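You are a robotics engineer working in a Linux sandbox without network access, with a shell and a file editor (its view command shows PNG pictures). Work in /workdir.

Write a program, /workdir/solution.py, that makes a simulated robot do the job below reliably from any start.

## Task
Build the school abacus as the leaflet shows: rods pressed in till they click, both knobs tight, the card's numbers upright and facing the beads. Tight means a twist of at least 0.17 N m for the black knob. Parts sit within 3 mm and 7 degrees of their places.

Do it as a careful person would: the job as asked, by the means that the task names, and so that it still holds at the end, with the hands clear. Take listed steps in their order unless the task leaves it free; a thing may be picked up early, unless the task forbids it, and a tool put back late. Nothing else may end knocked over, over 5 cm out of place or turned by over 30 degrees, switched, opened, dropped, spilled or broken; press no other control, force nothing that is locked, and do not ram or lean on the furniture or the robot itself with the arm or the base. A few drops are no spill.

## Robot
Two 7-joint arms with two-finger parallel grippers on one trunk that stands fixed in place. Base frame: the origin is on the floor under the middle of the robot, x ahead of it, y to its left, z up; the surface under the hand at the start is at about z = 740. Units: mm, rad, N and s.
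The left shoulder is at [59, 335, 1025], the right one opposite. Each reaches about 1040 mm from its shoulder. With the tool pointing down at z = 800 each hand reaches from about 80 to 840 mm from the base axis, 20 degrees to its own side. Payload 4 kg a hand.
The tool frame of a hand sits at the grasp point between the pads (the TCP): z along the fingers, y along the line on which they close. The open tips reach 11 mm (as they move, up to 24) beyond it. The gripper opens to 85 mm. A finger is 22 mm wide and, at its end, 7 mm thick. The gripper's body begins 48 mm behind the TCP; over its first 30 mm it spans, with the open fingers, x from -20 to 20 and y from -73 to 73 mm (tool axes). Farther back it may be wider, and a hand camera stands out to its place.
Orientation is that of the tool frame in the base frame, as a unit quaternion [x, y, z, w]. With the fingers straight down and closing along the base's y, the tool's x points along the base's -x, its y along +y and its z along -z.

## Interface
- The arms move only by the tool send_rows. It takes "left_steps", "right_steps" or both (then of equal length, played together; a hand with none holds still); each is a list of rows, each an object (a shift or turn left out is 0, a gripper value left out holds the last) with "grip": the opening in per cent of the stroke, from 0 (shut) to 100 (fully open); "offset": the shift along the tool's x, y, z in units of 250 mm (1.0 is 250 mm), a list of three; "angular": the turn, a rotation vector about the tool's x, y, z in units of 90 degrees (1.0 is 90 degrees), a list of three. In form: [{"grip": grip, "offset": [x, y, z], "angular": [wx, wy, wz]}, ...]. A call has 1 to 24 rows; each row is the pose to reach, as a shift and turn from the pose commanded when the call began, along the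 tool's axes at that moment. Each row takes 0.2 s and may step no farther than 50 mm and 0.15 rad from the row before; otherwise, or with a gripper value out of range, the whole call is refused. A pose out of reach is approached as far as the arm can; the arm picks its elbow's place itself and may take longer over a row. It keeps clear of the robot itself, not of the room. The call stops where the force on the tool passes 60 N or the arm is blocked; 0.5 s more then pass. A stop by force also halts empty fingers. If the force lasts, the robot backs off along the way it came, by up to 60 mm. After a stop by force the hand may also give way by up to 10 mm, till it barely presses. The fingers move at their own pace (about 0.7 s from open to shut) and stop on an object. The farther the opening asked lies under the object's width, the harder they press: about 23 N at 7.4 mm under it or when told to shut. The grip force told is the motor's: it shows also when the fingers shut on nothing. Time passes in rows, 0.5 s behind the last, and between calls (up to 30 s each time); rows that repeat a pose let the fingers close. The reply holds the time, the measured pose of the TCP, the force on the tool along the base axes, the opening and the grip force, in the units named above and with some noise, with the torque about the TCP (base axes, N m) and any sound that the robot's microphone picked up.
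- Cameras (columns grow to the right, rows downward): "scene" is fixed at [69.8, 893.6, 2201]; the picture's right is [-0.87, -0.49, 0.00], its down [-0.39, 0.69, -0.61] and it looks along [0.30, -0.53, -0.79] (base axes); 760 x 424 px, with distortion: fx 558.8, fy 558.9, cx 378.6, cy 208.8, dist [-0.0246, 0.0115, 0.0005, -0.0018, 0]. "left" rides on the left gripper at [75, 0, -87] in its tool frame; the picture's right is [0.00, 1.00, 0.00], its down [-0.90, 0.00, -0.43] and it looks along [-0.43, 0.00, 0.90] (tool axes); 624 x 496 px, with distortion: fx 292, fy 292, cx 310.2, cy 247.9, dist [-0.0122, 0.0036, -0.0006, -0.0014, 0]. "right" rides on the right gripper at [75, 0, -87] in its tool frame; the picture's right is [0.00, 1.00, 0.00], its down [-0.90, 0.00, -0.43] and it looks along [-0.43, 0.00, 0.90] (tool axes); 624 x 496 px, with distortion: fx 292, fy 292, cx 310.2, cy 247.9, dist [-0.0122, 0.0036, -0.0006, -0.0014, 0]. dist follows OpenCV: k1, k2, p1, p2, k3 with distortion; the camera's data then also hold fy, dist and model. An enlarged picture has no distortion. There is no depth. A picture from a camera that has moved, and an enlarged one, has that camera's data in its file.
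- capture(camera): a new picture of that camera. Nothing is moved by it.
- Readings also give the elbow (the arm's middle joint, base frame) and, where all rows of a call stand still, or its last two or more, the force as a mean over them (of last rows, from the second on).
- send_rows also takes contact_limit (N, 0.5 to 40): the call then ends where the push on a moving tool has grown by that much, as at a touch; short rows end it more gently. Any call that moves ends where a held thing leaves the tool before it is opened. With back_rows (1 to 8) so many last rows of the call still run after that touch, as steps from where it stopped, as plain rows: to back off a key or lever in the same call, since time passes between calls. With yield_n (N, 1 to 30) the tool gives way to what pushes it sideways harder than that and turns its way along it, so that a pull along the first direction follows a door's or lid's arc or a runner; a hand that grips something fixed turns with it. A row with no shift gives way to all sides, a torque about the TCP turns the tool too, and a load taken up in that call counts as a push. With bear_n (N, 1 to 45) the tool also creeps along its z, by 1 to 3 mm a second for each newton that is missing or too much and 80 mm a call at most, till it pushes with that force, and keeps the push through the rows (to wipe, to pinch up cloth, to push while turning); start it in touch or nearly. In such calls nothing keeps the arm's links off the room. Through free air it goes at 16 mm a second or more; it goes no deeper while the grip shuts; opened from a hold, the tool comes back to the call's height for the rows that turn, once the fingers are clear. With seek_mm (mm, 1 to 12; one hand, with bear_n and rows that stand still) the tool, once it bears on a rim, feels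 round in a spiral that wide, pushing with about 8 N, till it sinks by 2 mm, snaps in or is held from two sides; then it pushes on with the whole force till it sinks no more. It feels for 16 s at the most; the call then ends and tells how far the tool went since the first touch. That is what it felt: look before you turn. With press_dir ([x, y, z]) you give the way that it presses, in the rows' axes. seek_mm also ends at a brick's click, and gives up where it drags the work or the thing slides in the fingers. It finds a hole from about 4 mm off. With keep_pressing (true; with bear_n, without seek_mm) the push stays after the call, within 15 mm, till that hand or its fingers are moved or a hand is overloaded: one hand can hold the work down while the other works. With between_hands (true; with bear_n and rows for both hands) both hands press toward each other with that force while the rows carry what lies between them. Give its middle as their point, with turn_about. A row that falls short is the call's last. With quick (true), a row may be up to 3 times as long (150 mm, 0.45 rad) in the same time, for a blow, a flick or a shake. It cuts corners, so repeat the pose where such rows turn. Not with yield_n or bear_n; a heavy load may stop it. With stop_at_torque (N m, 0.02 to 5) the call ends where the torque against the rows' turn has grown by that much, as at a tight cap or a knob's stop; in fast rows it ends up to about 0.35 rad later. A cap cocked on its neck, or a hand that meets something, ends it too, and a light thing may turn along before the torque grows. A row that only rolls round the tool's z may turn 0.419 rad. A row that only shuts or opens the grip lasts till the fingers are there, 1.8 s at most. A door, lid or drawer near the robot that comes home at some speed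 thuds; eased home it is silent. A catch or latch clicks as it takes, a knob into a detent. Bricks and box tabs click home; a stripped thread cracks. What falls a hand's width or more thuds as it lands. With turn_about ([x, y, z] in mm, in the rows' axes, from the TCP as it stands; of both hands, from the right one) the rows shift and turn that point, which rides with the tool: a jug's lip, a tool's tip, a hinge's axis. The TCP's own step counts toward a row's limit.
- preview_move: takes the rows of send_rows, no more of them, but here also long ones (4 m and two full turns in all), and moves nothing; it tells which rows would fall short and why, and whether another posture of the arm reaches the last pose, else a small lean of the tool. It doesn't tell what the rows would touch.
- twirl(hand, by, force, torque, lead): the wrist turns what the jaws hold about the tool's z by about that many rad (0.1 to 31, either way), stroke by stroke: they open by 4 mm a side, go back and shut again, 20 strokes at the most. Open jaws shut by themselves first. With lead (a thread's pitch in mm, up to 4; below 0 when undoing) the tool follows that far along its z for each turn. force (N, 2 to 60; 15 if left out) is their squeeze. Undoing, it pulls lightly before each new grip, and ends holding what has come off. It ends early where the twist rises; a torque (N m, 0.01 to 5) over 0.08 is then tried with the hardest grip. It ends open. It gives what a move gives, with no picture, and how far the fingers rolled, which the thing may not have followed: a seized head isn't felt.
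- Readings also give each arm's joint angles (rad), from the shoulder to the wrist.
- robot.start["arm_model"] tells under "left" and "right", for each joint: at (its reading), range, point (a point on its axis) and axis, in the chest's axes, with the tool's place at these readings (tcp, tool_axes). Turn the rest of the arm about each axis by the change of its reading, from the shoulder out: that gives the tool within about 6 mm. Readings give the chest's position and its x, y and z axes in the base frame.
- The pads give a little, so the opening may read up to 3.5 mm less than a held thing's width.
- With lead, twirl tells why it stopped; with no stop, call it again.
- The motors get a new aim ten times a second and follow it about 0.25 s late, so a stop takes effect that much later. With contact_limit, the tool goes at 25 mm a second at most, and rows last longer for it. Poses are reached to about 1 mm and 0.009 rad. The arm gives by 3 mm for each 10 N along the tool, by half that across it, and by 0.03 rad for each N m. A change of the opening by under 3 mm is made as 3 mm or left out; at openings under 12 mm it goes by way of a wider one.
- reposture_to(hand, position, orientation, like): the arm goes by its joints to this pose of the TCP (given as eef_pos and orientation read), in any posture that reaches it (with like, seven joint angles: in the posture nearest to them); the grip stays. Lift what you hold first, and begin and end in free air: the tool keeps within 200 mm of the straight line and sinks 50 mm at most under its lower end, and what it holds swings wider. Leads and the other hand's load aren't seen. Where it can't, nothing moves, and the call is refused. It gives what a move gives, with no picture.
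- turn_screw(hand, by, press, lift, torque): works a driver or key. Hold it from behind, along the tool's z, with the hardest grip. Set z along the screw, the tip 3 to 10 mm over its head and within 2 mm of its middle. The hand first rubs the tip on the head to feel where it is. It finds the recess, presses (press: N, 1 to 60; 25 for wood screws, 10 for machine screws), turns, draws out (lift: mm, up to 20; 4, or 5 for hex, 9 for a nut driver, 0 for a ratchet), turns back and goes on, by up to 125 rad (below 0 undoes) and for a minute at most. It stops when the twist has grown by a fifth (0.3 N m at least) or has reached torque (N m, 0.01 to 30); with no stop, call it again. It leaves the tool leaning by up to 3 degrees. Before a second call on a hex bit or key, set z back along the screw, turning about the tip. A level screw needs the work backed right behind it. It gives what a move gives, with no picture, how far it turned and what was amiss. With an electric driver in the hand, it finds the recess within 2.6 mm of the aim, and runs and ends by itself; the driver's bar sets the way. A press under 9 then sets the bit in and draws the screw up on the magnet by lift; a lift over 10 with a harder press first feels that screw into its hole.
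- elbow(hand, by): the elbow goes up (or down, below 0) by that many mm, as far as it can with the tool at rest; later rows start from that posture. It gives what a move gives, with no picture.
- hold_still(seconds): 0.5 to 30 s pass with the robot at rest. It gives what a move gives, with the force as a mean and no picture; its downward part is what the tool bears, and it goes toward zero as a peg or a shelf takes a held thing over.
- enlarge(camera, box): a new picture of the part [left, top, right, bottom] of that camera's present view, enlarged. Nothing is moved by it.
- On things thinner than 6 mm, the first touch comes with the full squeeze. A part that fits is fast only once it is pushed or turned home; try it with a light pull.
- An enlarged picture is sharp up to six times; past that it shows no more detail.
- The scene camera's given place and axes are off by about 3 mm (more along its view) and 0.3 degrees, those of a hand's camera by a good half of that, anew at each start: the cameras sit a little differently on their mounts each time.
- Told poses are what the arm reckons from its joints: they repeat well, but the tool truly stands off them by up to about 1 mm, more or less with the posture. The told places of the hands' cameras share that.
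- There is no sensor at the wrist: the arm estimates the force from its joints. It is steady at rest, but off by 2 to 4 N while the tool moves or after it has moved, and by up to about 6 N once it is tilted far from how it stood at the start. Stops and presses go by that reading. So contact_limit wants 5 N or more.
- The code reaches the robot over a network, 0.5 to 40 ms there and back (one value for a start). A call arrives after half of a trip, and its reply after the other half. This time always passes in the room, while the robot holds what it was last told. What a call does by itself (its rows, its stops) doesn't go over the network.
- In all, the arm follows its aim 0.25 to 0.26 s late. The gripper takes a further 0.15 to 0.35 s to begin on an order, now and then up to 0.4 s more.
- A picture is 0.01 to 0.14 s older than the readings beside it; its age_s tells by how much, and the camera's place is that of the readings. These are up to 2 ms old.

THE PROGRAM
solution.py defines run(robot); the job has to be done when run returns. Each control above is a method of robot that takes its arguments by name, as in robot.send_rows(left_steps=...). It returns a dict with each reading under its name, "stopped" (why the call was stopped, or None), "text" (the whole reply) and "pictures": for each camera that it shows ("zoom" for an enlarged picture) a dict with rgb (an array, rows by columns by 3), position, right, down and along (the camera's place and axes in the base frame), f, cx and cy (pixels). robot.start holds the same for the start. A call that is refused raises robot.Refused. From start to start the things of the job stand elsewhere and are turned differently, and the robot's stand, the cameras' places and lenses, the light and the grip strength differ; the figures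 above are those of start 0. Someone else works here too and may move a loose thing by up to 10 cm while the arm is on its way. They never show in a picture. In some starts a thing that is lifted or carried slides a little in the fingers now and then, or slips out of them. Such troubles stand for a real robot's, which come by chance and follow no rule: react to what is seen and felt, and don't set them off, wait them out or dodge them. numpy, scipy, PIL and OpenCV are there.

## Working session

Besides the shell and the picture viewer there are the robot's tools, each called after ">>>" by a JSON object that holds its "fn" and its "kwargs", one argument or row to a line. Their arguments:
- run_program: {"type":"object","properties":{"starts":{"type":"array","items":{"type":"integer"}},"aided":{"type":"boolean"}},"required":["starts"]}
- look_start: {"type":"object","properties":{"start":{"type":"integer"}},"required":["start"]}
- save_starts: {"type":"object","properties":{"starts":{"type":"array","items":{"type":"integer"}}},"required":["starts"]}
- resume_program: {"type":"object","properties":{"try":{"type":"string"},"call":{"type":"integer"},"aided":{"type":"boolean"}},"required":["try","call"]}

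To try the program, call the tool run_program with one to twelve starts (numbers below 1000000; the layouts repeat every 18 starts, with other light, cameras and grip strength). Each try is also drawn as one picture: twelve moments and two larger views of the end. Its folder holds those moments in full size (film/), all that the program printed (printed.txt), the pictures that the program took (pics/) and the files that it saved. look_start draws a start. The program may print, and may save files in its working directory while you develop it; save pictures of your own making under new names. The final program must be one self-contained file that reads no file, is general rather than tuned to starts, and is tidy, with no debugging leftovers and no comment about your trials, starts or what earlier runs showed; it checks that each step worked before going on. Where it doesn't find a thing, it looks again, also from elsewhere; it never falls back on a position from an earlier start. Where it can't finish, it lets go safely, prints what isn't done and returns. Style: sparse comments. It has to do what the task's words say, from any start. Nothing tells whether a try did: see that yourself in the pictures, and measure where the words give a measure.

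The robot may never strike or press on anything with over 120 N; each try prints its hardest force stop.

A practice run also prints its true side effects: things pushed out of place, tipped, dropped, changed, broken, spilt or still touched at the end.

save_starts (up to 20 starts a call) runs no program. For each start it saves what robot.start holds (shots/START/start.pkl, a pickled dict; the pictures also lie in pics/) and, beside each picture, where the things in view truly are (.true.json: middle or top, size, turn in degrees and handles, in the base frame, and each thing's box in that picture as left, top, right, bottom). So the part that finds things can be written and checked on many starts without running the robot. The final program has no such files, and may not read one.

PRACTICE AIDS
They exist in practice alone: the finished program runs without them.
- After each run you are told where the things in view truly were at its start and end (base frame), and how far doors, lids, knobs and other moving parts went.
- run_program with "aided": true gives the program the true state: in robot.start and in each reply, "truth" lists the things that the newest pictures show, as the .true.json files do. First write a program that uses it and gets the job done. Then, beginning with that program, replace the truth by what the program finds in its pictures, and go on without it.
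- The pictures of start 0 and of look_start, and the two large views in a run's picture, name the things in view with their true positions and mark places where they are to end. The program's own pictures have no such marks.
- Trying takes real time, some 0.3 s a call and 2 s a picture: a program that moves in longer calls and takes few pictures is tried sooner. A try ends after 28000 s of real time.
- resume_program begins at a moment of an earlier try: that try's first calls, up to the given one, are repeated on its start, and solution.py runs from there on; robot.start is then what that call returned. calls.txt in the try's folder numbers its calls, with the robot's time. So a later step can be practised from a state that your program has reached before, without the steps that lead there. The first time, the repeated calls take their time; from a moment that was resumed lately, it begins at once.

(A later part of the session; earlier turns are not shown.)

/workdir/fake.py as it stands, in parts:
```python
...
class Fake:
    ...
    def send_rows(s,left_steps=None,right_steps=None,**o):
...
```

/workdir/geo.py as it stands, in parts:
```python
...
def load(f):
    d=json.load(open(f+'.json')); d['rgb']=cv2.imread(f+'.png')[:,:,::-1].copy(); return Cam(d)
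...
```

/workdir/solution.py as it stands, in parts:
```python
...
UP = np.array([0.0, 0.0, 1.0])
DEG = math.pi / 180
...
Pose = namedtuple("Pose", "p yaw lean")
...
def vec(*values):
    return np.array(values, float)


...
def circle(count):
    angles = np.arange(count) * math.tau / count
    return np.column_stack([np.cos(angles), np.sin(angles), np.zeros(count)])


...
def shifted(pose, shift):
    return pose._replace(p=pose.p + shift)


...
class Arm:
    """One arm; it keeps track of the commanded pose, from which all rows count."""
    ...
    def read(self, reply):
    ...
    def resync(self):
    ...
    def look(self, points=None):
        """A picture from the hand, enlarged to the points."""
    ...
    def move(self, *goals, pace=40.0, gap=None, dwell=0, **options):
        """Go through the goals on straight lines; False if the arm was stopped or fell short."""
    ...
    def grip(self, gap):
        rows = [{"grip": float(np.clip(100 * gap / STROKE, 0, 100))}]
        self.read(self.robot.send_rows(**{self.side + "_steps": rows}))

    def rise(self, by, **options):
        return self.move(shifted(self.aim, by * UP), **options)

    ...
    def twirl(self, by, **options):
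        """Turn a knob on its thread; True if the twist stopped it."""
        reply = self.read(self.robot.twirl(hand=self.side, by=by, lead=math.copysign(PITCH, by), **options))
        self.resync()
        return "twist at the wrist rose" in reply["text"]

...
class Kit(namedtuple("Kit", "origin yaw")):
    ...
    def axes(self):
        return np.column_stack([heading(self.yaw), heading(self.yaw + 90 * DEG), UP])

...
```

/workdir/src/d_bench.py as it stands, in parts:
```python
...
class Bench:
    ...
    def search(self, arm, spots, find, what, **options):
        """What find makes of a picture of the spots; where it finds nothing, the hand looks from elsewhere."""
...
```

View /workdir/runs/033_start132/film.png

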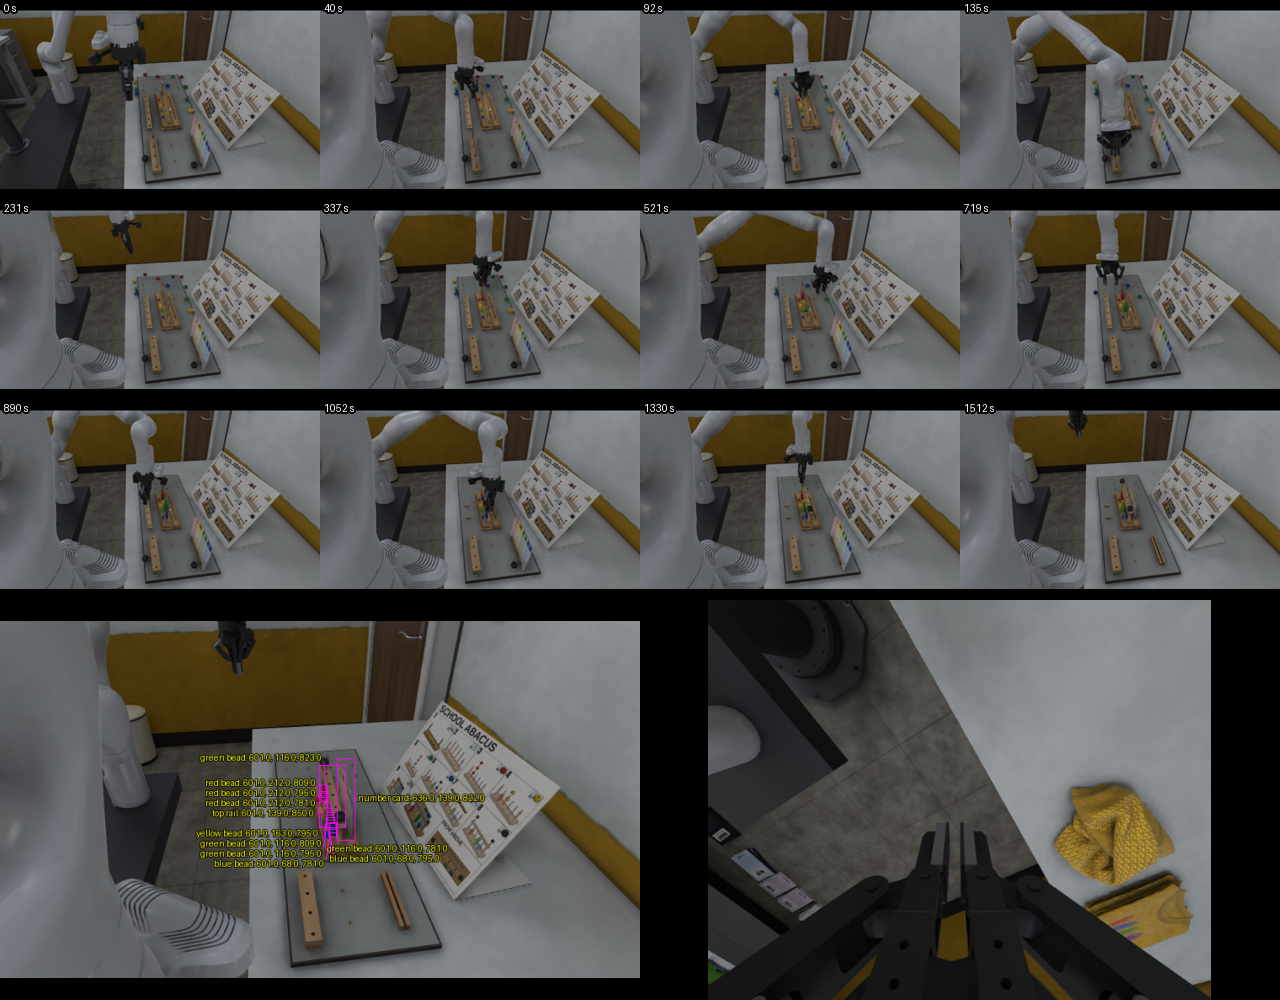

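```bash
cd /workdir && ls runs/033_start132 runs/033_start132/film && ls runs/033_start132/pics | tail -5; tail -40 runs/033_start132/calls.txt | cut -c1-220; cat runs/033_start1*/printed.txt
```

```text
runs/033_start132:
calls.txt
film
film.png
pics
printed.txt
solution.py

runs/033_start132/film:
00_0s.png
01_40s.png
02_92s.png
03_135s.png
04_231s.png
05_337s.png
06_521s.png
07_719s.png
08_890s.png
09_1052s.png
10_1330s.png
11_1512s.png
645_zoom.png
647_zoom.json
647_zoom.png
663_zoom.json
663_zoom.png
564 1258.9 s send_rows
565 1259.6 s send_rows
566 1260.3 s send_rows
567 1261.8 s send_rows
568 1263.4 s send_rows
569 1264.1 s send_rows
570 1264.8 s send_rows
571 1266.3 s send_rows
572 1329.7 s twirl
573 1330.3 s send_rows
574 1402.5 s twirl
575 1403.2 s send_rows
576 1452.6 s twirl
577 1453.8 s send_rows
578 1457.2 s send_rows
579 1459.3 s send_rows
580 1462.0 s send_rows
581 1463.6 s send_rows
582 1464.3 s send_rows
583 1466.9 s send_rows
584 1471.6 s send_rows
585 1471.6 s enlarge
586 1473.7 s send_rows
587 1473.7 s enlarge
588 1477.4 s send_rows
589 1480.3 s send_rows
590 1481.6 s send_rows
591 1482.7 s send_rows
592 1486.2 s send_rows
593 1487.7 s send_rows
594 1493.0 s send_rows
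595 1495.7 s send_rows
596 1497.7 s send_rows
597 1499.0 s send_rows
598 1500.1 s send_rows
599 1502.0 s send_rows
600 1504.3 s send_rows
601 1508.1 s send_rows
602 1508.1 s enlarge
603 1512.3 s send_rows
threading red bead 1: the part has slipped out of the fingers
threading red bead 1: the part is no longer where it was
threading green bead 4: the grip missed
threading green bead 4: the part has turned in the fingers
```

```bash
cd /workdir && cat > sheet.py <<'E'
import sys,glob,re
from PIL import Image,ImageDraw
ds=sorted(glob.glob(f'runs/{sys.argv[1]}_*'))
W,H=400,300; S=Image.new('RGB',(W*4,H*3)); Z=Image.new('RGB',(W*4,H*3))
for k,d in enumerate(ds):
    im=Image.open(sorted(glob.glob(d+'/film/11_*'))[0]); w,h=im.size
    c=im.crop((int(w*.27),int(h*.25),int(w*.77),int(h*.92))).resize((W,H),Image.LANCZOS); ImageDraw.Draw(c).text((4,4),d[9:],fill='yellow'); S.paste(c,(k%4*W,k//4*H))
    z=Image.open(sorted(glob.glob(d+'/pics/*_zoom.png'),key=lambda f:int(re.search(r'(\d+)_zoom',f).group(1)))[-1]).resize((W,H),Image.LANCZOS); ImageDraw.Draw(z).text((4,4),d[9:],fill='yellow'); Z.paste(z,(k%4*W,k//4*H))
S.save('tmp/a.png'); Z.save('tmp/b.png'); print(w,h)
E
python sheet.py 033
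```

```text
640 400
```

View /workdir/tmp/a.png

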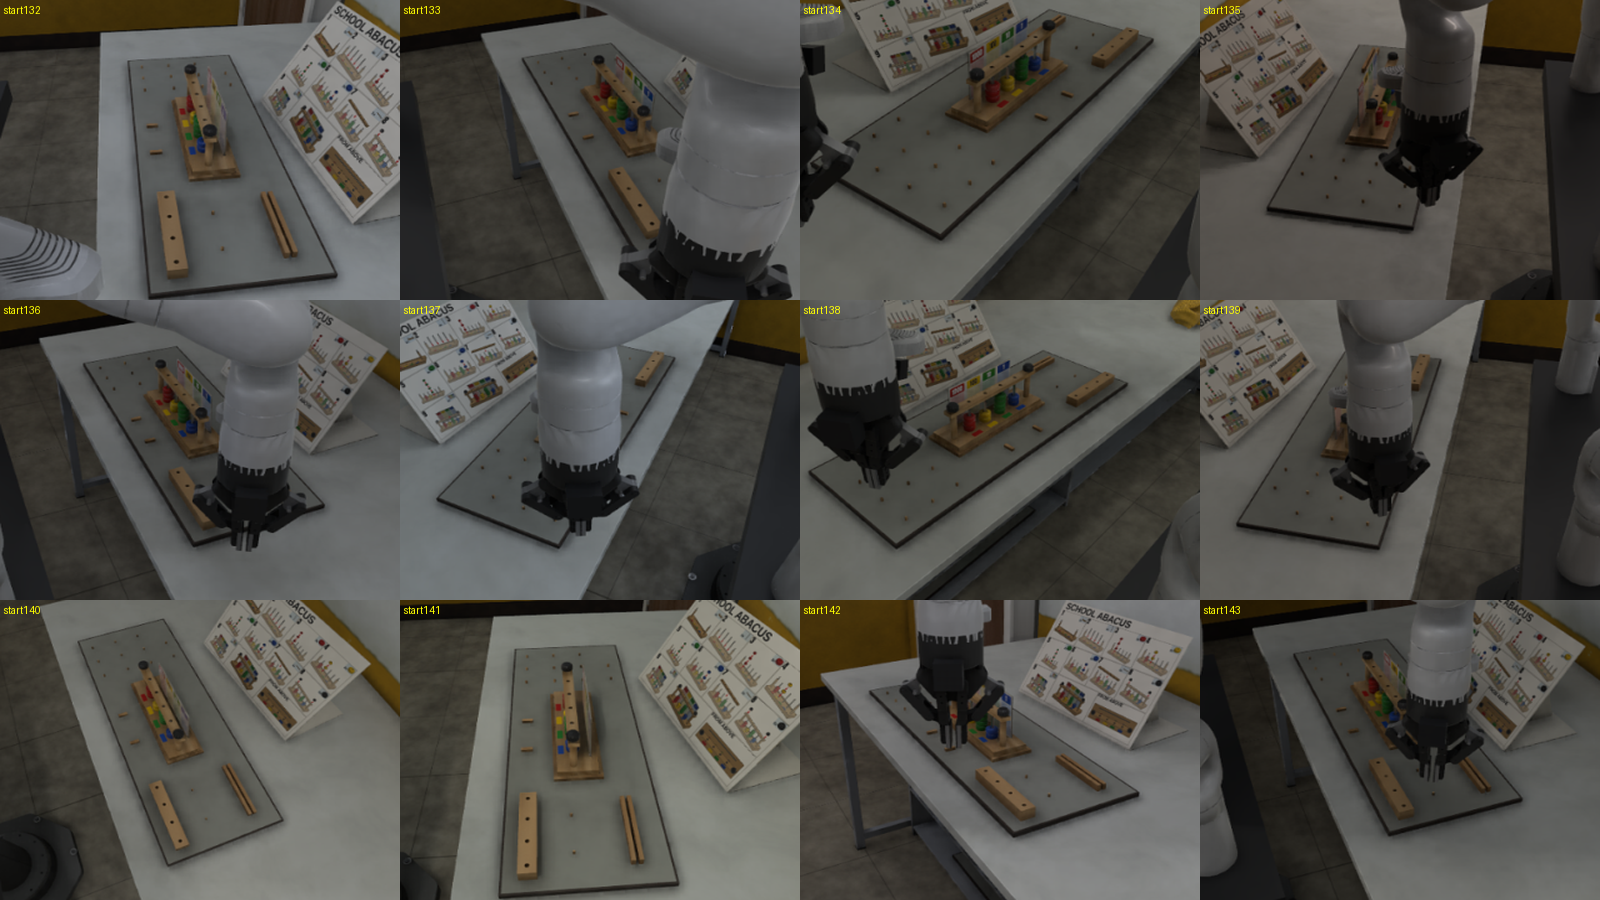

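View /workdir/tmp/b.png

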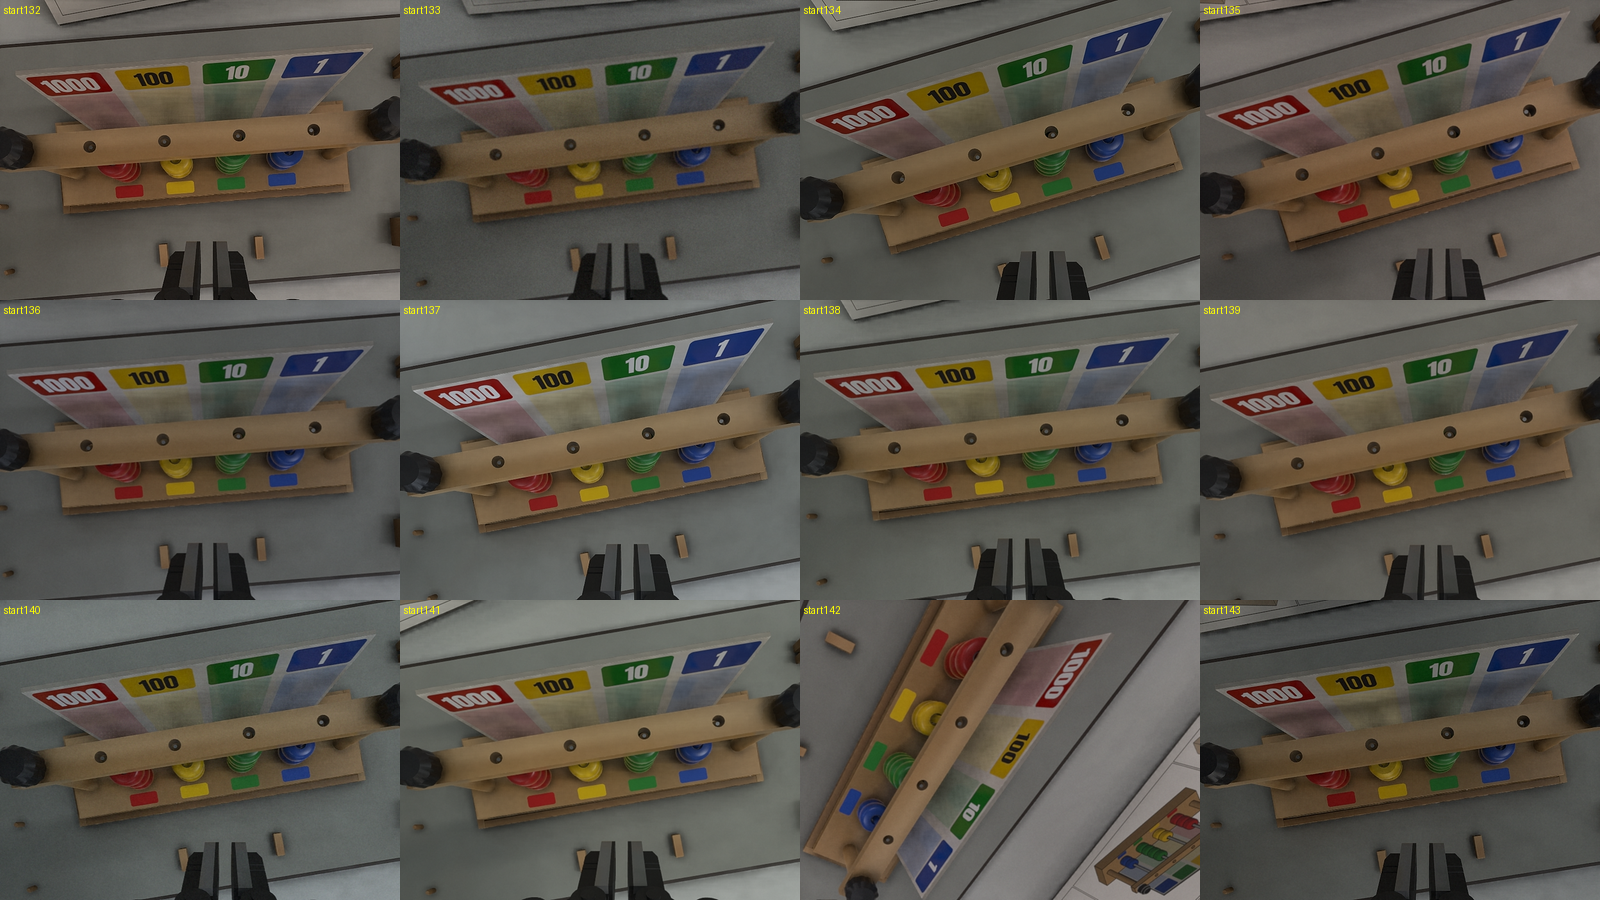

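```bash
cd /workdir && grep -h "twirl" runs/029_start1{08,09,10}/trace.txt | cut -c1-480 | head -12; ls runs/033_start142/pics | grep png | sort -n | tail -6; ls runs | wc -l; ls *.py *.md 2>/dev/null
```

```text
 444   985     ! twirl fingers rolled: 15.708 | strokes: 6
 446  1058     ! twirl fingers rolled: 15.708 | strokes: 6
 448  1115     ! twirl fingers rolled: 6.51 | strokes: 6 | stopped: the twist at the wrist rose to the torque asked for
 487  1238     ! twirl fingers rolled: 15.359 | strokes: 6
 489  1311     ! twirl fingers rolled: 15.708 | strokes: 6
 491  1361     ! twirl fingers rolled: 6.336 | strokes: 5 | stopped: the twist at the wrist rose to the torque asked for
 344   749     ! twirl fingers rolled: 15.533 | strokes: 6
 346   810     ! twirl fingers rolled: 12.566 | strokes: 5
 348   876     ! twirl fingers rolled: 10.367 | strokes: 6 | stopped: the twist at the wrist rose to the torque asked for
 396  1028     ! twirl fingers rolled: 16.057 | strokes: 6
 398  1089     ! twirl fingers rolled: 12.566 | strokes: 5
 400  1152     ! twirl fingers rolled: 9.006 | strokes: 6 | stopped: the twist at the wrist rose to the torque asked for
425_zoom.png
427_zoom.png
429_zoom.png
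463_zoom.png
465_zoom.png
480_zoom.png
128
dev.py
dev2.py
devlib.py
ed.py
exp.py
exp_card.py
exp_drop.py
exp_short.py
exp_slip.py
fake.py
geo.py
mont.py
sheet.py
solution.py
t_cal.py
t_card.py
t_cnt.py
t_edge.py
t_far.py
t_far2.py
t_fit.py
t_hold.py
t_knob.py
t_loose.py
t_low.py
t_ov.py
t_rod.py
t_rp.py
t_spot.py
t_sv.py
t_via.py
tl.py
tr.py
trace.py
```

```bash
cd /workdir && cp solution.py final_v26.py && cat > exp_tw.py <<'E'

def run(robot):
    pics={s:robot.capture(camera=s)['pictures'][s] for s in ('left','right')}
    start=dict(robot.start); start['pictures']=pics
    class R:
        Refused=robot.Refused
        def __getattr__(s,n): return getattr(robot,n)
    r=R(); r.start=start
    if 'arm_model' not in start: start['arm_model']={s:{'point':[None,np.array([59,g*335,0.])]} for s,g in (('left',1),('right',-1))}
    arm=Arm(r,'right')
    for y,way in ((-58.5-118,1),(-58.5+118,-1)):
        top=vec(651.5,y,881.5); pose=Pose(top,0.0,0.0)
        arm.move(shifted(pose,70*UP),gap=45); arm.look(top+40*circle(8)-15*UP)
        arm.move(pose,pace=4,contact_limit=6); arm.grip(0)
        m0=np.array(arm.read(robot.hold_still(seconds=1.5))['right_moment']); print('knob',y,'gap',arm.gap,'m0',m0,'tighten' if way>0 else 'undo')
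        out=[]
        for k in range(1,15):
            arm.move(Pose(top,-way*0.012*k,0.0),dwell=3)
            m=np.array(arm.read(robot.hold_still(seconds=1.0))['right_moment'])
            out.append('%.3f:%.2f'%(math.atan2(arm.axes[0,1],-arm.axes[1,1]),(m-m0)[2]))
        print(' '.join(out))
        arm.grip(45); arm.rise(70)
E
cat src/*.py exp_tw.py > solution.py; tail -2 runs/033_start142/calls.txt
```

```text
425 1187.9 s enlarge
426 1191.5 s send_rows
```

>>> {"fn": "resume_program", "kwargs": {
  "try": "033_start142",
  "call": 426
}}

```text
start 142: the program ran to its end; ended at 1298 s after 72 calls; force stops 0; side effects: none; picture: runs/034_start142/film.png
truly, at the start (base frame, mm): red bead middle [819.0, -42.0, 747.0], turned 4.0 degrees; red bead middle [827.0, 262.0, 747.0], turned 91.0 degrees; red bead middle [506.0, -47.0, 747.0], turned -169.0 degrees; yellow bead middle [583.0, 349.0, 747.0], turned 98.0 degrees; yellow bead middle [522.0, 353.0, 747.0], turned 135.0 degrees; green bead middle [781.0, 125.0, 759.0], turned -40.0 degrees; green bead middle [750.0, 45.0, 759.0], turned 121.0 degrees; green bead middle [579.0, 295.0, 759.0], turned -115.0 degrees; green bead middle [506.0, 225.0, 747.0], turned -94.0 degrees; blue bead middle [634.0, 114.0, 759.0], turned 8.0 degrees; blue bead middle [730.0, 132.0, 759.0], turned -158.0 degrees; top rail middle [560.0, -60.0, 765.0], turned -90.0 degrees; number card middle [743.0, -330.0, 814.0], turned -90.0 degrees; steel rod middle [567.0, -261.0, 798.0], turned -90.0 degrees; steel rod middle [567.0, -307.0, 798.0], turned -90.0 degrees; steel rod middle [567.0, -354.0, 798.0], turned -90.0 degrees
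truly, at the end (base frame, mm): red bead middle [653.0, 13.0, 809.0], turned 84.0 degrees; red bead middle [654.0, 13.0, 795.0], turned 19.0 degrees; red bead middle [654.0, 13.0, 781.0], turned -120.0 degrees; yellow bead middle [653.0, -36.0, 795.0], turned 130.0 degrees; yellow bead middle [653.0, -35.0, 781.0], turned 166.0 degrees; green bead middle [652.0, -84.0, 809.0], turned -70.0 degrees; green bead middle [653.0, -83.0, 795.0], turned 91.0 degrees; green bead middle [653.0, -83.0, 781.0], turned -87.0 degrees; green bead middle [653.0, -83.0, 823.0], turned -124.0 degrees; blue bead middle [652.0, -131.0, 795.0], turned 12.0 degrees; blue bead middle [652.0, -131.0, 781.0], turned -177.0 degrees; top rail middle [652.0, -58.0, 850.0], turned -90.0 degrees; number card middle [693.0, -59.0, 822.0], turned -90.0 degrees; steel rod middle [653.0, 13.0, 806.0], turned -120.0 degrees; steel rod middle [653.0, -35.0, 806.0], turned -105.0 degrees; steel rod middle [653.0, -131.0, 806.0], turned -90.0 degrees
knob -176.5 gap 24.8 m0 [-0.25 -0.42  0.1 ] tighten
-0.008:0.29 -0.020:0.27 -0.030:-0.07 -0.046:0.38 -0.050:0.11 -0.066:-0.01 -0.080:0.19 -0.090:-0.13 -0.102:0.30 -0.116:0.08 -0.122:0.05 -0.136:0.07 -0.150:0.05 -0.164:0.18
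knob 59.5 gap 24.8 m0 [-0.25 -0.08 -0.11] undo
0.012:-0.05 0.020:-0.01 0.038:-0.01 0.046:0.00 0.062:-0.04 0.070:0.03 0.080:-0.10 0.096:-0.03 0.108:-0.03 0.120:0.05 0.130:0.04 0.142:0.01 0.158:0.04 0.166:0.00
```

```bash
cd /workdir && cp final_v26.py solution.py && md5sum solution.py && ls -t runs | head -2 && ls runs/$(ls -t runs | head -1)/pics | tail
```

```text
a7b13a483d8c691cd974882dce62d091  solution.py
034_start142
033_start132
483_left.json
483_left.png
484_right.json
484_right.png
486_zoom.json
486_zoom.png
522_zoom.json
522_zoom.png
```

```bash
cd /workdir && cat > exp_tw.py <<'E'

def run(robot):
    pics={s:robot.capture(camera=s)['pictures'][s] for s in ('left','right')}
    start=dict(robot.start); start['pictures']=pics
    class R:
        Refused=robot.Refused
        def __getattr__(s,n): return getattr(robot,n)
    r=R(); r.start=start
    if 'arm_model' not in start: start['arm_model']={s:{'point':[None,np.array([59,g*335,0.])]} for s,g in (('left',1),('right',-1))}
    arm=Arm(r,'right')
    def knob():
        t=robot.enlarge(camera='right',box=[250,290,370,385]).get('truth',[])
        return [{k:v for k,v in x.items() if k not in('box','size','name')} for x in t if 'knob' in x['name']]
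    def extra(): return [l for l in arm.reply['text'].splitlines() if not l.startswith(('left_','right_','chest','time_s','right joints'))]
    def yaw(): return math.atan2(arm.axes[0,1],-arm.axes[1,1])/DEG
    def mz(): return arm.read(robot.hold_still(seconds=2))['right_moment'][2]
    for y,way in ((-58.5-118,1),(-58.5+118,-1)):
        top=vec(651.5,y,881.5); pose=Pose(top,0.0,0.0)
        arm.move(shifted(pose,70*UP),gap=45)
        arm.move(pose,pace=4,contact_limit=6); print('open',knob(),mz()); arm.grip(0)
        print('knob',y,'gap',arm.gap,'tighten' if way>0 else 'undo',knob(),mz())
        for k in range(8):
            rows=[{'angular':[0,0,way*0.02*j/(math.pi/2)]} for j in range(1,7)]
            arm.read(robot.send_rows(right_steps=rows)); m=arm.reply['right_moment'][2]
            print('hand %.1f'%yaw(),'Mz',m,mz(),'gap',arm.gap,[x['yaw'] for x in knob()])
        arm.resync(); arm.grip(45); print('open',knob(),mz()); arm.rise(70)
E
cat src/*.py exp_tw.py > solution.py
```

```text
(no output)
```

>>> {"fn": "resume_program", "kwargs": {
  "try": "033_start142",
  "call": 426,
  "aided": true
}}

```text
start 142: the program ran to its end; ended at 1299 s after 72 calls; force stops 0; side effects: none; picture: runs/035_start142/film.png
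truly, at the start (base frame, mm): red bead middle [819.0, -42.0, 747.0], turned 4.0 degrees; red bead middle [827.0, 262.0, 747.0], turned 91.0 degrees; red bead middle [506.0, -47.0, 747.0], turned -169.0 degrees; yellow bead middle [583.0, 349.0, 747.0], turned 98.0 degrees; yellow bead middle [522.0, 353.0, 747.0], turned 135.0 degrees; green bead middle [781.0, 125.0, 759.0], turned -40.0 degrees; green bead middle [750.0, 45.0, 759.0], turned 121.0 degrees; green bead middle [579.0, 295.0, 759.0], turned -115.0 degrees; green bead middle [506.0, 225.0, 747.0], turned -94.0 degrees; blue bead middle [634.0, 114.0, 759.0], turned 8.0 degrees; blue bead middle [730.0, 132.0, 759.0], turned -158.0 degrees; top rail middle [560.0, -60.0, 765.0], turned -90.0 degrees; number card middle [743.0, -330.0, 814.0], turned -90.0 degrees; steel rod middle [567.0, -261.0, 798.0], turned -90.0 degrees; steel rod middle [567.0, -307.0, 798.0], turned -90.0 degrees; steel rod middle [567.0, -354.0, 798.0], turned -90.0 degrees
truly, at the end (base frame, mm): red bead middle [652.0, 12.0, 809.0], turned 84.0 degrees; red bead middle [652.0, 13.0, 795.0], turned 19.0 degrees; red bead middle [652.0, 13.0, 781.0], turned -120.0 degrees; yellow bead middle [651.0, -36.0, 795.0], turned 130.0 degrees; yellow bead middle [652.0, -35.0, 781.0], turned 166.0 degrees; green bead middle [651.0, -84.0, 809.0], turned -70.0 degrees; green bead middle [651.0, -83.0, 795.0], turned 91.0 degrees; green bead middle [651.0, -83.0, 781.0], turned -87.0 degrees; green bead middle [652.0, -83.0, 823.0], turned -124.0 degrees; blue bead middle [651.0, -131.0, 795.0], turned 12.0 degrees; blue bead middle [651.0, -131.0, 781.0], turned -177.0 degrees; top rail middle [651.0, -58.0, 850.0], turned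 -90.0 degrees; number card middle [687.0, -59.0, 822.0], turned -90.0 degrees; steel rod middle [651.0, 13.0, 806.0], turned -120.0 degrees; steel rod middle [652.0, -35.0, 806.0], turned -105.0 degrees; steel rod middle [652.0, -131.0, 806.0], turned -90.0 degrees
open [{'centre': [651.0, -177.0, 864.0], 'yaw': -6.0, 'tilt': 0, 'foot_top_z': [855.0, 873.0]}] 0.15
knob -176.5 gap 24.8 tighten [{'centre': [652.0, -177.0, 864.0], 'yaw': -6.0, 'tilt': 0, 'foot_top_z': [855.0, 873.0]}] 0.12
hand -6.1 Mz 0.59 0.36 gap 24.8 [-13.0]
hand -13.4 Mz 0.51 0.34 gap 24.8 [-16.0]
hand -20.1 Mz 0.14 0.24 gap 24.8 [-17.0]
hand -27.3 Mz 0.2 0.18 gap 24.5 [-17.0]
hand -34.2 Mz 0.22 -0.08 gap 23.9 [-17.0]
hand -40.2 Mz 0.43 0.22 gap 24.5 [-17.0]
hand -47.2 Mz 0.49 0.26 gap 24.8 [-22.0]
hand -54.3 Mz 0.53 0.36 gap 24.8 [-23.0]
open [{'centre': [652.0, -177.0, 864.0], 'yaw': -23.0, 'tilt': 0, 'foot_top_z': [855.0, 873.0]}] 0.22
open [{'centre': [652.0, -177.0, 864.0], 'yaw': -23.0, 'tilt': 0, 'foot_top_z': [855.0, 873.0]}] 0.13
knob 59.5 gap 24.8 undo [{'centre': [652.0, -177.0, 864.0], 'yaw': -23.0, 'tilt': 0, 'foot_top_z': [855.0, 873.0]}] 0.03
hand 7.0 Mz -0.07 0.08 gap 24.8 [-22.0]
hand 13.7 Mz 0.05 0.07 gap 24.5 [-22.0]
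hand 20.7 Mz 0.13 0.14 gap 24.5 [-22.0]
hand 27.7 Mz 0.09 0.09 gap 24.5 [-22.0]
hand 34.7 Mz 0.04 0.06 gap 24.5 []
hand 41.3 Mz 0.12 0.12 gap 24.5 []
hand 48.1 Mz -0.02 -0.02 gap 24.5 [-22.0]
hand 55.3 Mz -0.04 -0.04 gap 24.5 [-22.0]
open [] 0.02
```

```bash
cd /workdir && cp final_v26.py solution.py && md5sum solution.py
```

```text
a7b13a483d8c691cd974882dce62d091  solution.py
```

```bash
cd /workdir && ls runs/035_start142/pics | grep png | sort -n | tr '\n' ' '; python - <<'E'
import glob,re,json
from PIL import Image,ImageDraw
fs=sorted(glob.glob('runs/035_start142/pics/*_zoom.png'),key=lambda f:int(re.search(r'(\d+)_zoom',f).group(1)))[-22:]
S=Image.new('RGB',(6*260,4*206))
for k,f in enumerate(fs):
    z=Image.open(f).resize((260,206)); j=json.load(open(f[:-4]+'.json')); ImageDraw.Draw(z).text((4,4),f[23:]+' '+str([round(x) for x in j['position']]),fill='yellow'); S.paste(z,(k%6*260,k//6*206))
S.save('tmp/a.png')
E
```

```text
484_left.png 485_right.png 488_zoom.png 491_zoom.png 495_zoom.png 498_zoom.png 501_zoom.png 504_zoom.png 507_zoom.png 510_zoom.png 513_zoom.png 516_zoom.png 518_zoom.png 524_zoom.png 527_zoom.png 531_zoom.png 534_zoom.png 537_zoom.png 540_zoom.png 543_zoom.png 546_zoom.png 549_zoom.png 552_zoom.png 554_zoom.png 
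```

View /workdir/tmp/a.png

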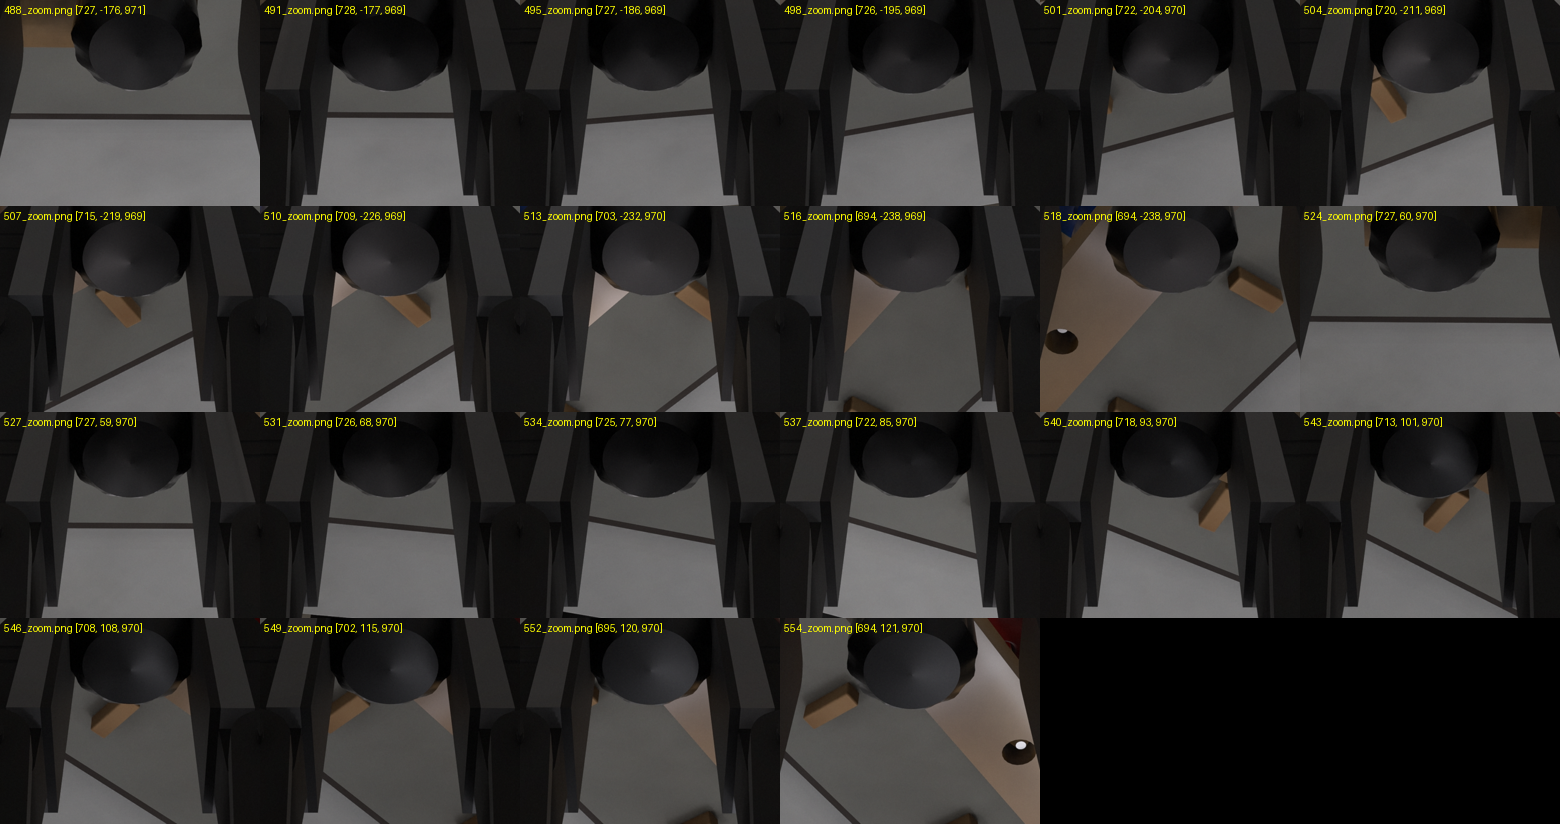

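```bash
cd /workdir && python - <<'E'
s=open('exp_tw.py').read()
i=s.index('        for k in range(8):'); j=s.index('        arm.resync(); arm.grip(45)')
s=s[:i]+'''        rec={}
        for cyc in range(3):
            for sgn,n in ((-1,12),(1,12 if cyc<2 else 16)):
                line=[]
                for k in range(n):
                    arm.read(robot.send_rows(right_steps=[{'angular':[0,0,sgn*j/90]} for j in (1,2)]))
                    line.append('%.0f:%.2f'%(yaw(),arm.reply['right_moment'][2]))
                print('undo' if sgn<0 else 'tigh',' '.join(line),[x['yaw'] for x in knob()])
'''+s[j:]
open('exp_tw2.py','w').write(s)
E
cat src/*.py exp_tw2.py > solution.py
```

```text
(no output)
```

>>> {"fn": "resume_program", "kwargs": {
  "try": "033_start142",
  "call": 426,
  "aided": true
}}

```text
start 142: the program ran to its end; ended at 1368 s after 188 calls; force stops 0; side effects: none; picture: runs/036_start142/film.png
truly, at the start (base frame, mm): red bead middle [819.0, -42.0, 747.0], turned 4.0 degrees; red bead middle [827.0, 262.0, 747.0], turned 91.0 degrees; red bead middle [506.0, -47.0, 747.0], turned -169.0 degrees; yellow bead middle [583.0, 349.0, 747.0], turned 98.0 degrees; yellow bead middle [522.0, 353.0, 747.0], turned 135.0 degrees; green bead middle [781.0, 125.0, 759.0], turned -40.0 degrees; green bead middle [750.0, 45.0, 759.0], turned 121.0 degrees; green bead middle [579.0, 295.0, 759.0], turned -115.0 degrees; green bead middle [506.0, 225.0, 747.0], turned -94.0 degrees; blue bead middle [634.0, 114.0, 759.0], turned 8.0 degrees; blue bead middle [730.0, 132.0, 759.0], turned -158.0 degrees; top rail middle [560.0, -60.0, 765.0], turned -90.0 degrees; number card middle [743.0, -330.0, 814.0], turned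 -90.0 degrees; steel rod middle [567.0, -261.0, 798.0], turned -90.0 degrees; steel rod middle [567.0, -307.0, 798.0], turned -90.0 degrees; steel rod middle [567.0, -354.0, 798.0], turned -90.0 degrees
truly, at the end (base frame, mm): red bead middle [652.0, 13.0, 809.0], turned 84.0 degrees; red bead middle [653.0, 13.0, 795.0], turned 19.0 degrees; red bead middle [653.0, 13.0, 781.0], turned -121.0 degrees; yellow bead middle [652.0, -35.0, 795.0], turned 130.0 degrees; yellow bead middle [652.0, -35.0, 781.0], turned 166.0 degrees; green bead middle [651.0, -83.0, 809.0], turned -70.0 degrees; green bead middle [651.0, -83.0, 795.0], turned 91.0 degrees; green bead middle [652.0, -83.0, 781.0], turned -87.0 degrees; green bead middle [652.0, -83.0, 823.0], turned -124.0 degrees; blue bead middle [651.0, -131.0, 795.0], turned 12.0 degrees; blue bead middle [651.0, -131.0, 781.0], turned -177.0 degrees; top rail middle [651.0, -58.0, 850.0], turned -90.0 degrees; number card middle [692.0, -59.0, 822.0], turned -90.0 degrees; steel rod middle [652.0, 13.0, 806.0], turned -120.0 degrees; steel rod middle [652.0, -35.0, 806.0], turned -105.0 degrees; steel rod middle [652.0, -83.0, 806.0], turned -90.0 degrees
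open [{'centre': [651.0, -177.0, 864.0], 'yaw': -6.0, 'tilt': 0, 'foot_top_z': [855.0, 873.0]}] 0.15
knob -176.5 gap 24.8 tighten [{'centre': [652.0, -177.0, 864.0], 'yaw': -6.0, 'tilt': 0, 'foot_top_z': [855.0, 873.0]}] 0.12
undo 1:-0.20 3:-0.07 5:-0.08 7:-0.08 10:-0.09 12:0.04 13:-0.10 15:-0.19 17:-0.25 19:-0.10 22:-0.03 23:-0.07 [3.0]
tigh 22:0.18 21:0.10 18:0.28 16:0.35 14:0.32 13:0.37 11:0.29 9:0.26 7:0.41 5:0.37 3:0.44 1:0.35 [-17.0]
undo 1:-0.18 3:-0.34 5:-0.49 7:-0.48 9:-0.39 11:-0.41 13:-0.37 15:-0.42 17:-0.35 19:-0.32 21:-0.22 23:-0.16 [0.0]
tigh 22:0.25 20:0.40 18:0.33 17:0.43 14:0.41 13:0.36 11:0.49 9:0.40 7:0.46 5:0.45 3:0.44 1:0.52 [-17.0]
undo 2:-0.04 3:-0.18 5:-0.47 7:-0.44 9:-0.34 11:-0.27 13:-0.20 15:-0.14 17:-0.06 19:-0.10 21:0.02 24:-0.07 [0.0]
tigh 22:0.18 20:0.34 19:0.34 17:0.41 14:0.44 13:0.42 10:0.42 9:0.39 7:0.61 5:0.61 3:0.59 1:0.50 -1:0.53 -3:0.53 -5:0.50 -7:0.52 [-22.0]
open [{'centre': [651.0, -177.0, 864.0], 'yaw': -22.0, 'tilt': 0, 'foot_top_z': [855.0, 873.0]}] 0.07
open [{'centre': [651.0, -177.0, 864.0], 'yaw': -22.0, 'tilt': 0, 'foot_top_z': [855.0, 873.0]}] 0.11
knob 59.5 gap 24.8 undo [{'centre': [651.0, -177.0, 864.0], 'yaw': -22.0, 'tilt': 0, 'foot_top_z': [855.0, 873.0]}] 0.08
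undo 2:-0.17 3:-0.17 6:-0.15 8:0.03 10:0.00 12:0.03 14:-0.01 16:-0.02 18:0.05 20:-0.07 22:-0.08 24:0.02 [-21.0]
tigh 22:0.21 20:0.20 18:0.22 16:0.19 14:0.11 12:0.12 10:0.25 8:0.10 6:0.25 4:0.26 2:0.21 0:0.17 [-21.0]
undo 2:-0.10 4:-0.04 6:0.00 8:0.09 10:0.08 12:0.02 14:0.10 16:0.17 18:0.02 20:0.03 22:0.01 24:-0.07 [-21.0]
tigh 22:0.01 20:-0.02 18:-0.02 16:-0.06 14:0.02 12:0.08 10:-0.01 8:0.04 6:0.01 4:0.17 2:0.20 0:0.09 [-21.0]
undo 2:-0.01 4:0.03 6:0.00 8:0.12 10:0.15 12:0.19 14:0.17 16:0.17 18:0.26 20:0.31 22:0.30 24:0.30 [-21.0]
tigh 22:0.37 20:0.32 18:0.26 16:0.32 14:0.16 12:0.14 10:0.12 8:0.17 6:0.05 4:0.09 2:0.08 0:0.15 -2:0.19 -4:0.22 -6:0.20 -8:0.40 [-21.0]
open [{'centre': [652.0, -177.0, 864.0], 'yaw': -21.0, 'tilt': 0, 'foot_top_z': [855.0, 873.0]}] 0.2
```

```bash
cd /workdir && cp final_v26.py solution.py && md5sum solution.py
```

```text
a7b13a483d8c691cd974882dce62d091  solution.py
```

```bash
cd /workdir && python - <<'E'
s=open('exp_tw.py').read()
i=s.index('    for y,way in')
s=s[:i]+'''    top=vec(651.5,-176.5,881.5); pose=Pose(top,0.0,0.0)
    arm.move(shifted(pose,70*UP),gap=45); arm.move(pose,pace=4,contact_limit=6); print('left at',knob())
    for T in [0.27,0.1,0.4,0.17]*4+[0.55,0.7,0.9,1.2]:
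        if T<0.6:
            arm.move(pose,pace=4); arm.grip(0)
            arm.read(robot.twirl(hand='right',by=-1.5,force=50,torque=1.0)); arm.resync()
        a=[x['yaw'] for x in knob()]
        arm.move(Pose(top,arm.aim.yaw,0.0)); arm.heard=''
        tight=arm.twirl(31,force=15,torque=T)
        print(T,a,'->',[x['yaw'] for x in knob()],tight,extra()[-1:],arm.heard)
        if 'crack' in arm.heard: break
    arm.rise(70,gap=45)
'''
open('exp_tw3.py','w').write(s)
E
cat src/*.py exp_tw3.py > solution.py
```

```text
(no output)
```

>>> {"fn": "resume_program", "kwargs": {
  "try": "033_start142",
  "call": 426,
  "aided": true
}}

```text
start 142: the program ran to its end; ended at 1866 s after 137 calls; force stops 0; side effects: none; picture: runs/037_start142/film.png
truly, at the start (base frame, mm): red bead middle [819.0, -42.0, 747.0], turned 4.0 degrees; red bead middle [827.0, 262.0, 747.0], turned 91.0 degrees; red bead middle [506.0, -47.0, 747.0], turned -169.0 degrees; yellow bead middle [583.0, 349.0, 747.0], turned 98.0 degrees; yellow bead middle [522.0, 353.0, 747.0], turned 135.0 degrees; green bead middle [781.0, 125.0, 759.0], turned -40.0 degrees; green bead middle [750.0, 45.0, 759.0], turned 121.0 degrees; green bead middle [579.0, 295.0, 759.0], turned -115.0 degrees; green bead middle [506.0, 225.0, 747.0], turned -94.0 degrees; blue bead middle [634.0, 114.0, 759.0], turned 8.0 degrees; blue bead middle [730.0, 132.0, 759.0], turned -158.0 degrees; top rail middle [560.0, -60.0, 765.0], turned -90.0 degrees; number card middle [743.0, -330.0, 814.0], turned -90.0 degrees; steel rod middle [567.0, -261.0, 798.0], turned -90.0 degrees; steel rod middle [567.0, -307.0, 798.0], turned -90.0 degrees; steel rod middle [567.0, -354.0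, 798.0], turned -90.0 degrees
truly, at the end (base frame, mm): red bead middle [653.0, 12.0, 809.0], turned 84.0 degrees; red bead middle [653.0, 12.0, 795.0], turned 18.0 degrees; red bead middle [653.0, 13.0, 781.0], turned -121.0 degrees; yellow bead middle [652.0, -36.0, 795.0], turned 130.0 degrees; yellow bead middle [652.0, -35.0, 781.0], turned 165.0 degrees; green bead middle [651.0, -84.0, 809.0], turned -71.0 degrees; green bead middle [651.0, -84.0, 795.0], turned 91.0 degrees; green bead middle [652.0, -83.0, 781.0], turned -87.0 degrees; green bead middle [652.0, -84.0, 823.0], turned -124.0 degrees; blue bead middle [651.0, -131.0, 795.0], turned 12.0 degrees; blue bead middle [651.0, -131.0, 781.0], turned -177.0 degrees; top rail middle [651.0, -58.0, 850.0], turned -90.0 degrees; number card middle [692.0, -60.0, 822.0], turned -90.0 degrees; steel rod middle [652.0, -36.0, 806.0], turned -105.0 degrees; steel rod middle [652.0, -132.0, 806.0], turned -90.0 degrees; black knob middle [651.0, -178.0, 864.0], turned -38.0 degrees
left at [{'centre': [651.0, -177.0, 864.0], 'yaw': -6.0, 'tilt': 0, 'foot_top_z': [855.0, 873.0]}]
0.27 [65.0] -> [-13.0] True ['stopped: the twist at the wrist rose to the torque asked for'] 
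0.1 [64.0] -> [6.0] True ['stopped: the twist at the wrist rose to the torque asked for'] 
0.4 [92.0] -> [-15.0] True ['stopped: the twist at the wrist rose to the torque asked for'] 
0.17 [65.0] -> [-8.0] True ['stopped: the twist at the wrist rose to the torque asked for'] 
0.27 [65.0] -> [-9.0] True ['stopped: the twist at the wrist rose to the torque asked for'] 
0.1 [65.0] -> [6.0] True ['stopped: the twist at the wrist rose to the torque asked for'] 
0.4 [93.0] -> [-16.0] True ['stopped: the twist at the wrist rose to the torque asked for'] 
0.17 [64.0] -> [-10.0] True ['stopped: the twist at the wrist rose to the torque asked for'] 
0.27 [64.0] -> [-18.0] True ['stopped: the twist at the wrist rose to the torque asked for'] 
0.1 [64.0] -> [6.0] True ['stopped: the twist at the wrist rose to the torque asked for'] 
0.4 [92.0] -> [-16.0] True ['stopped: the twist at the wrist rose to the torque asked for'] 
0.17 [65.0] -> [-6.0] True ['stopped: the twist at the wrist rose to the torque asked for'] 
0.27 [65.0] -> [-14.0] True ['stopped: the twist at the wrist rose to the torque asked for'] 
0.1 [64.0] -> [6.0] True ['stopped: the twist at the wrist rose to the torque asked for'] 
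0.4 [93.0] -> [-20.0] True ['stopped: the twist at the wrist rose to the torque asked for'] 
0.17 [64.0] -> [0.0] True ['stopped: the twist at the wrist rose to the torque asked for'] 
0.55 [86.0] -> [-23.0] True ['stopped: the twist at the wrist rose to the torque asked for'] 
0.7 [-23.0] -> [-31.0] True ['stopped: the twist at the wrist rose to the torque asked for'] 
0.9 [-31.0] -> [-34.0] False ['stopped: it turns too hard, or the strokes slip, at about 0.81 N m'] 
1.2 [-34.0] -> [-38.0] False ['strokes: 5']
```

```bash
cd /workdir && cp final_v26.py solution.py && md5sum solution.py
```

```text
a7b13a483d8c691cd974882dce62d091  solution.py
```

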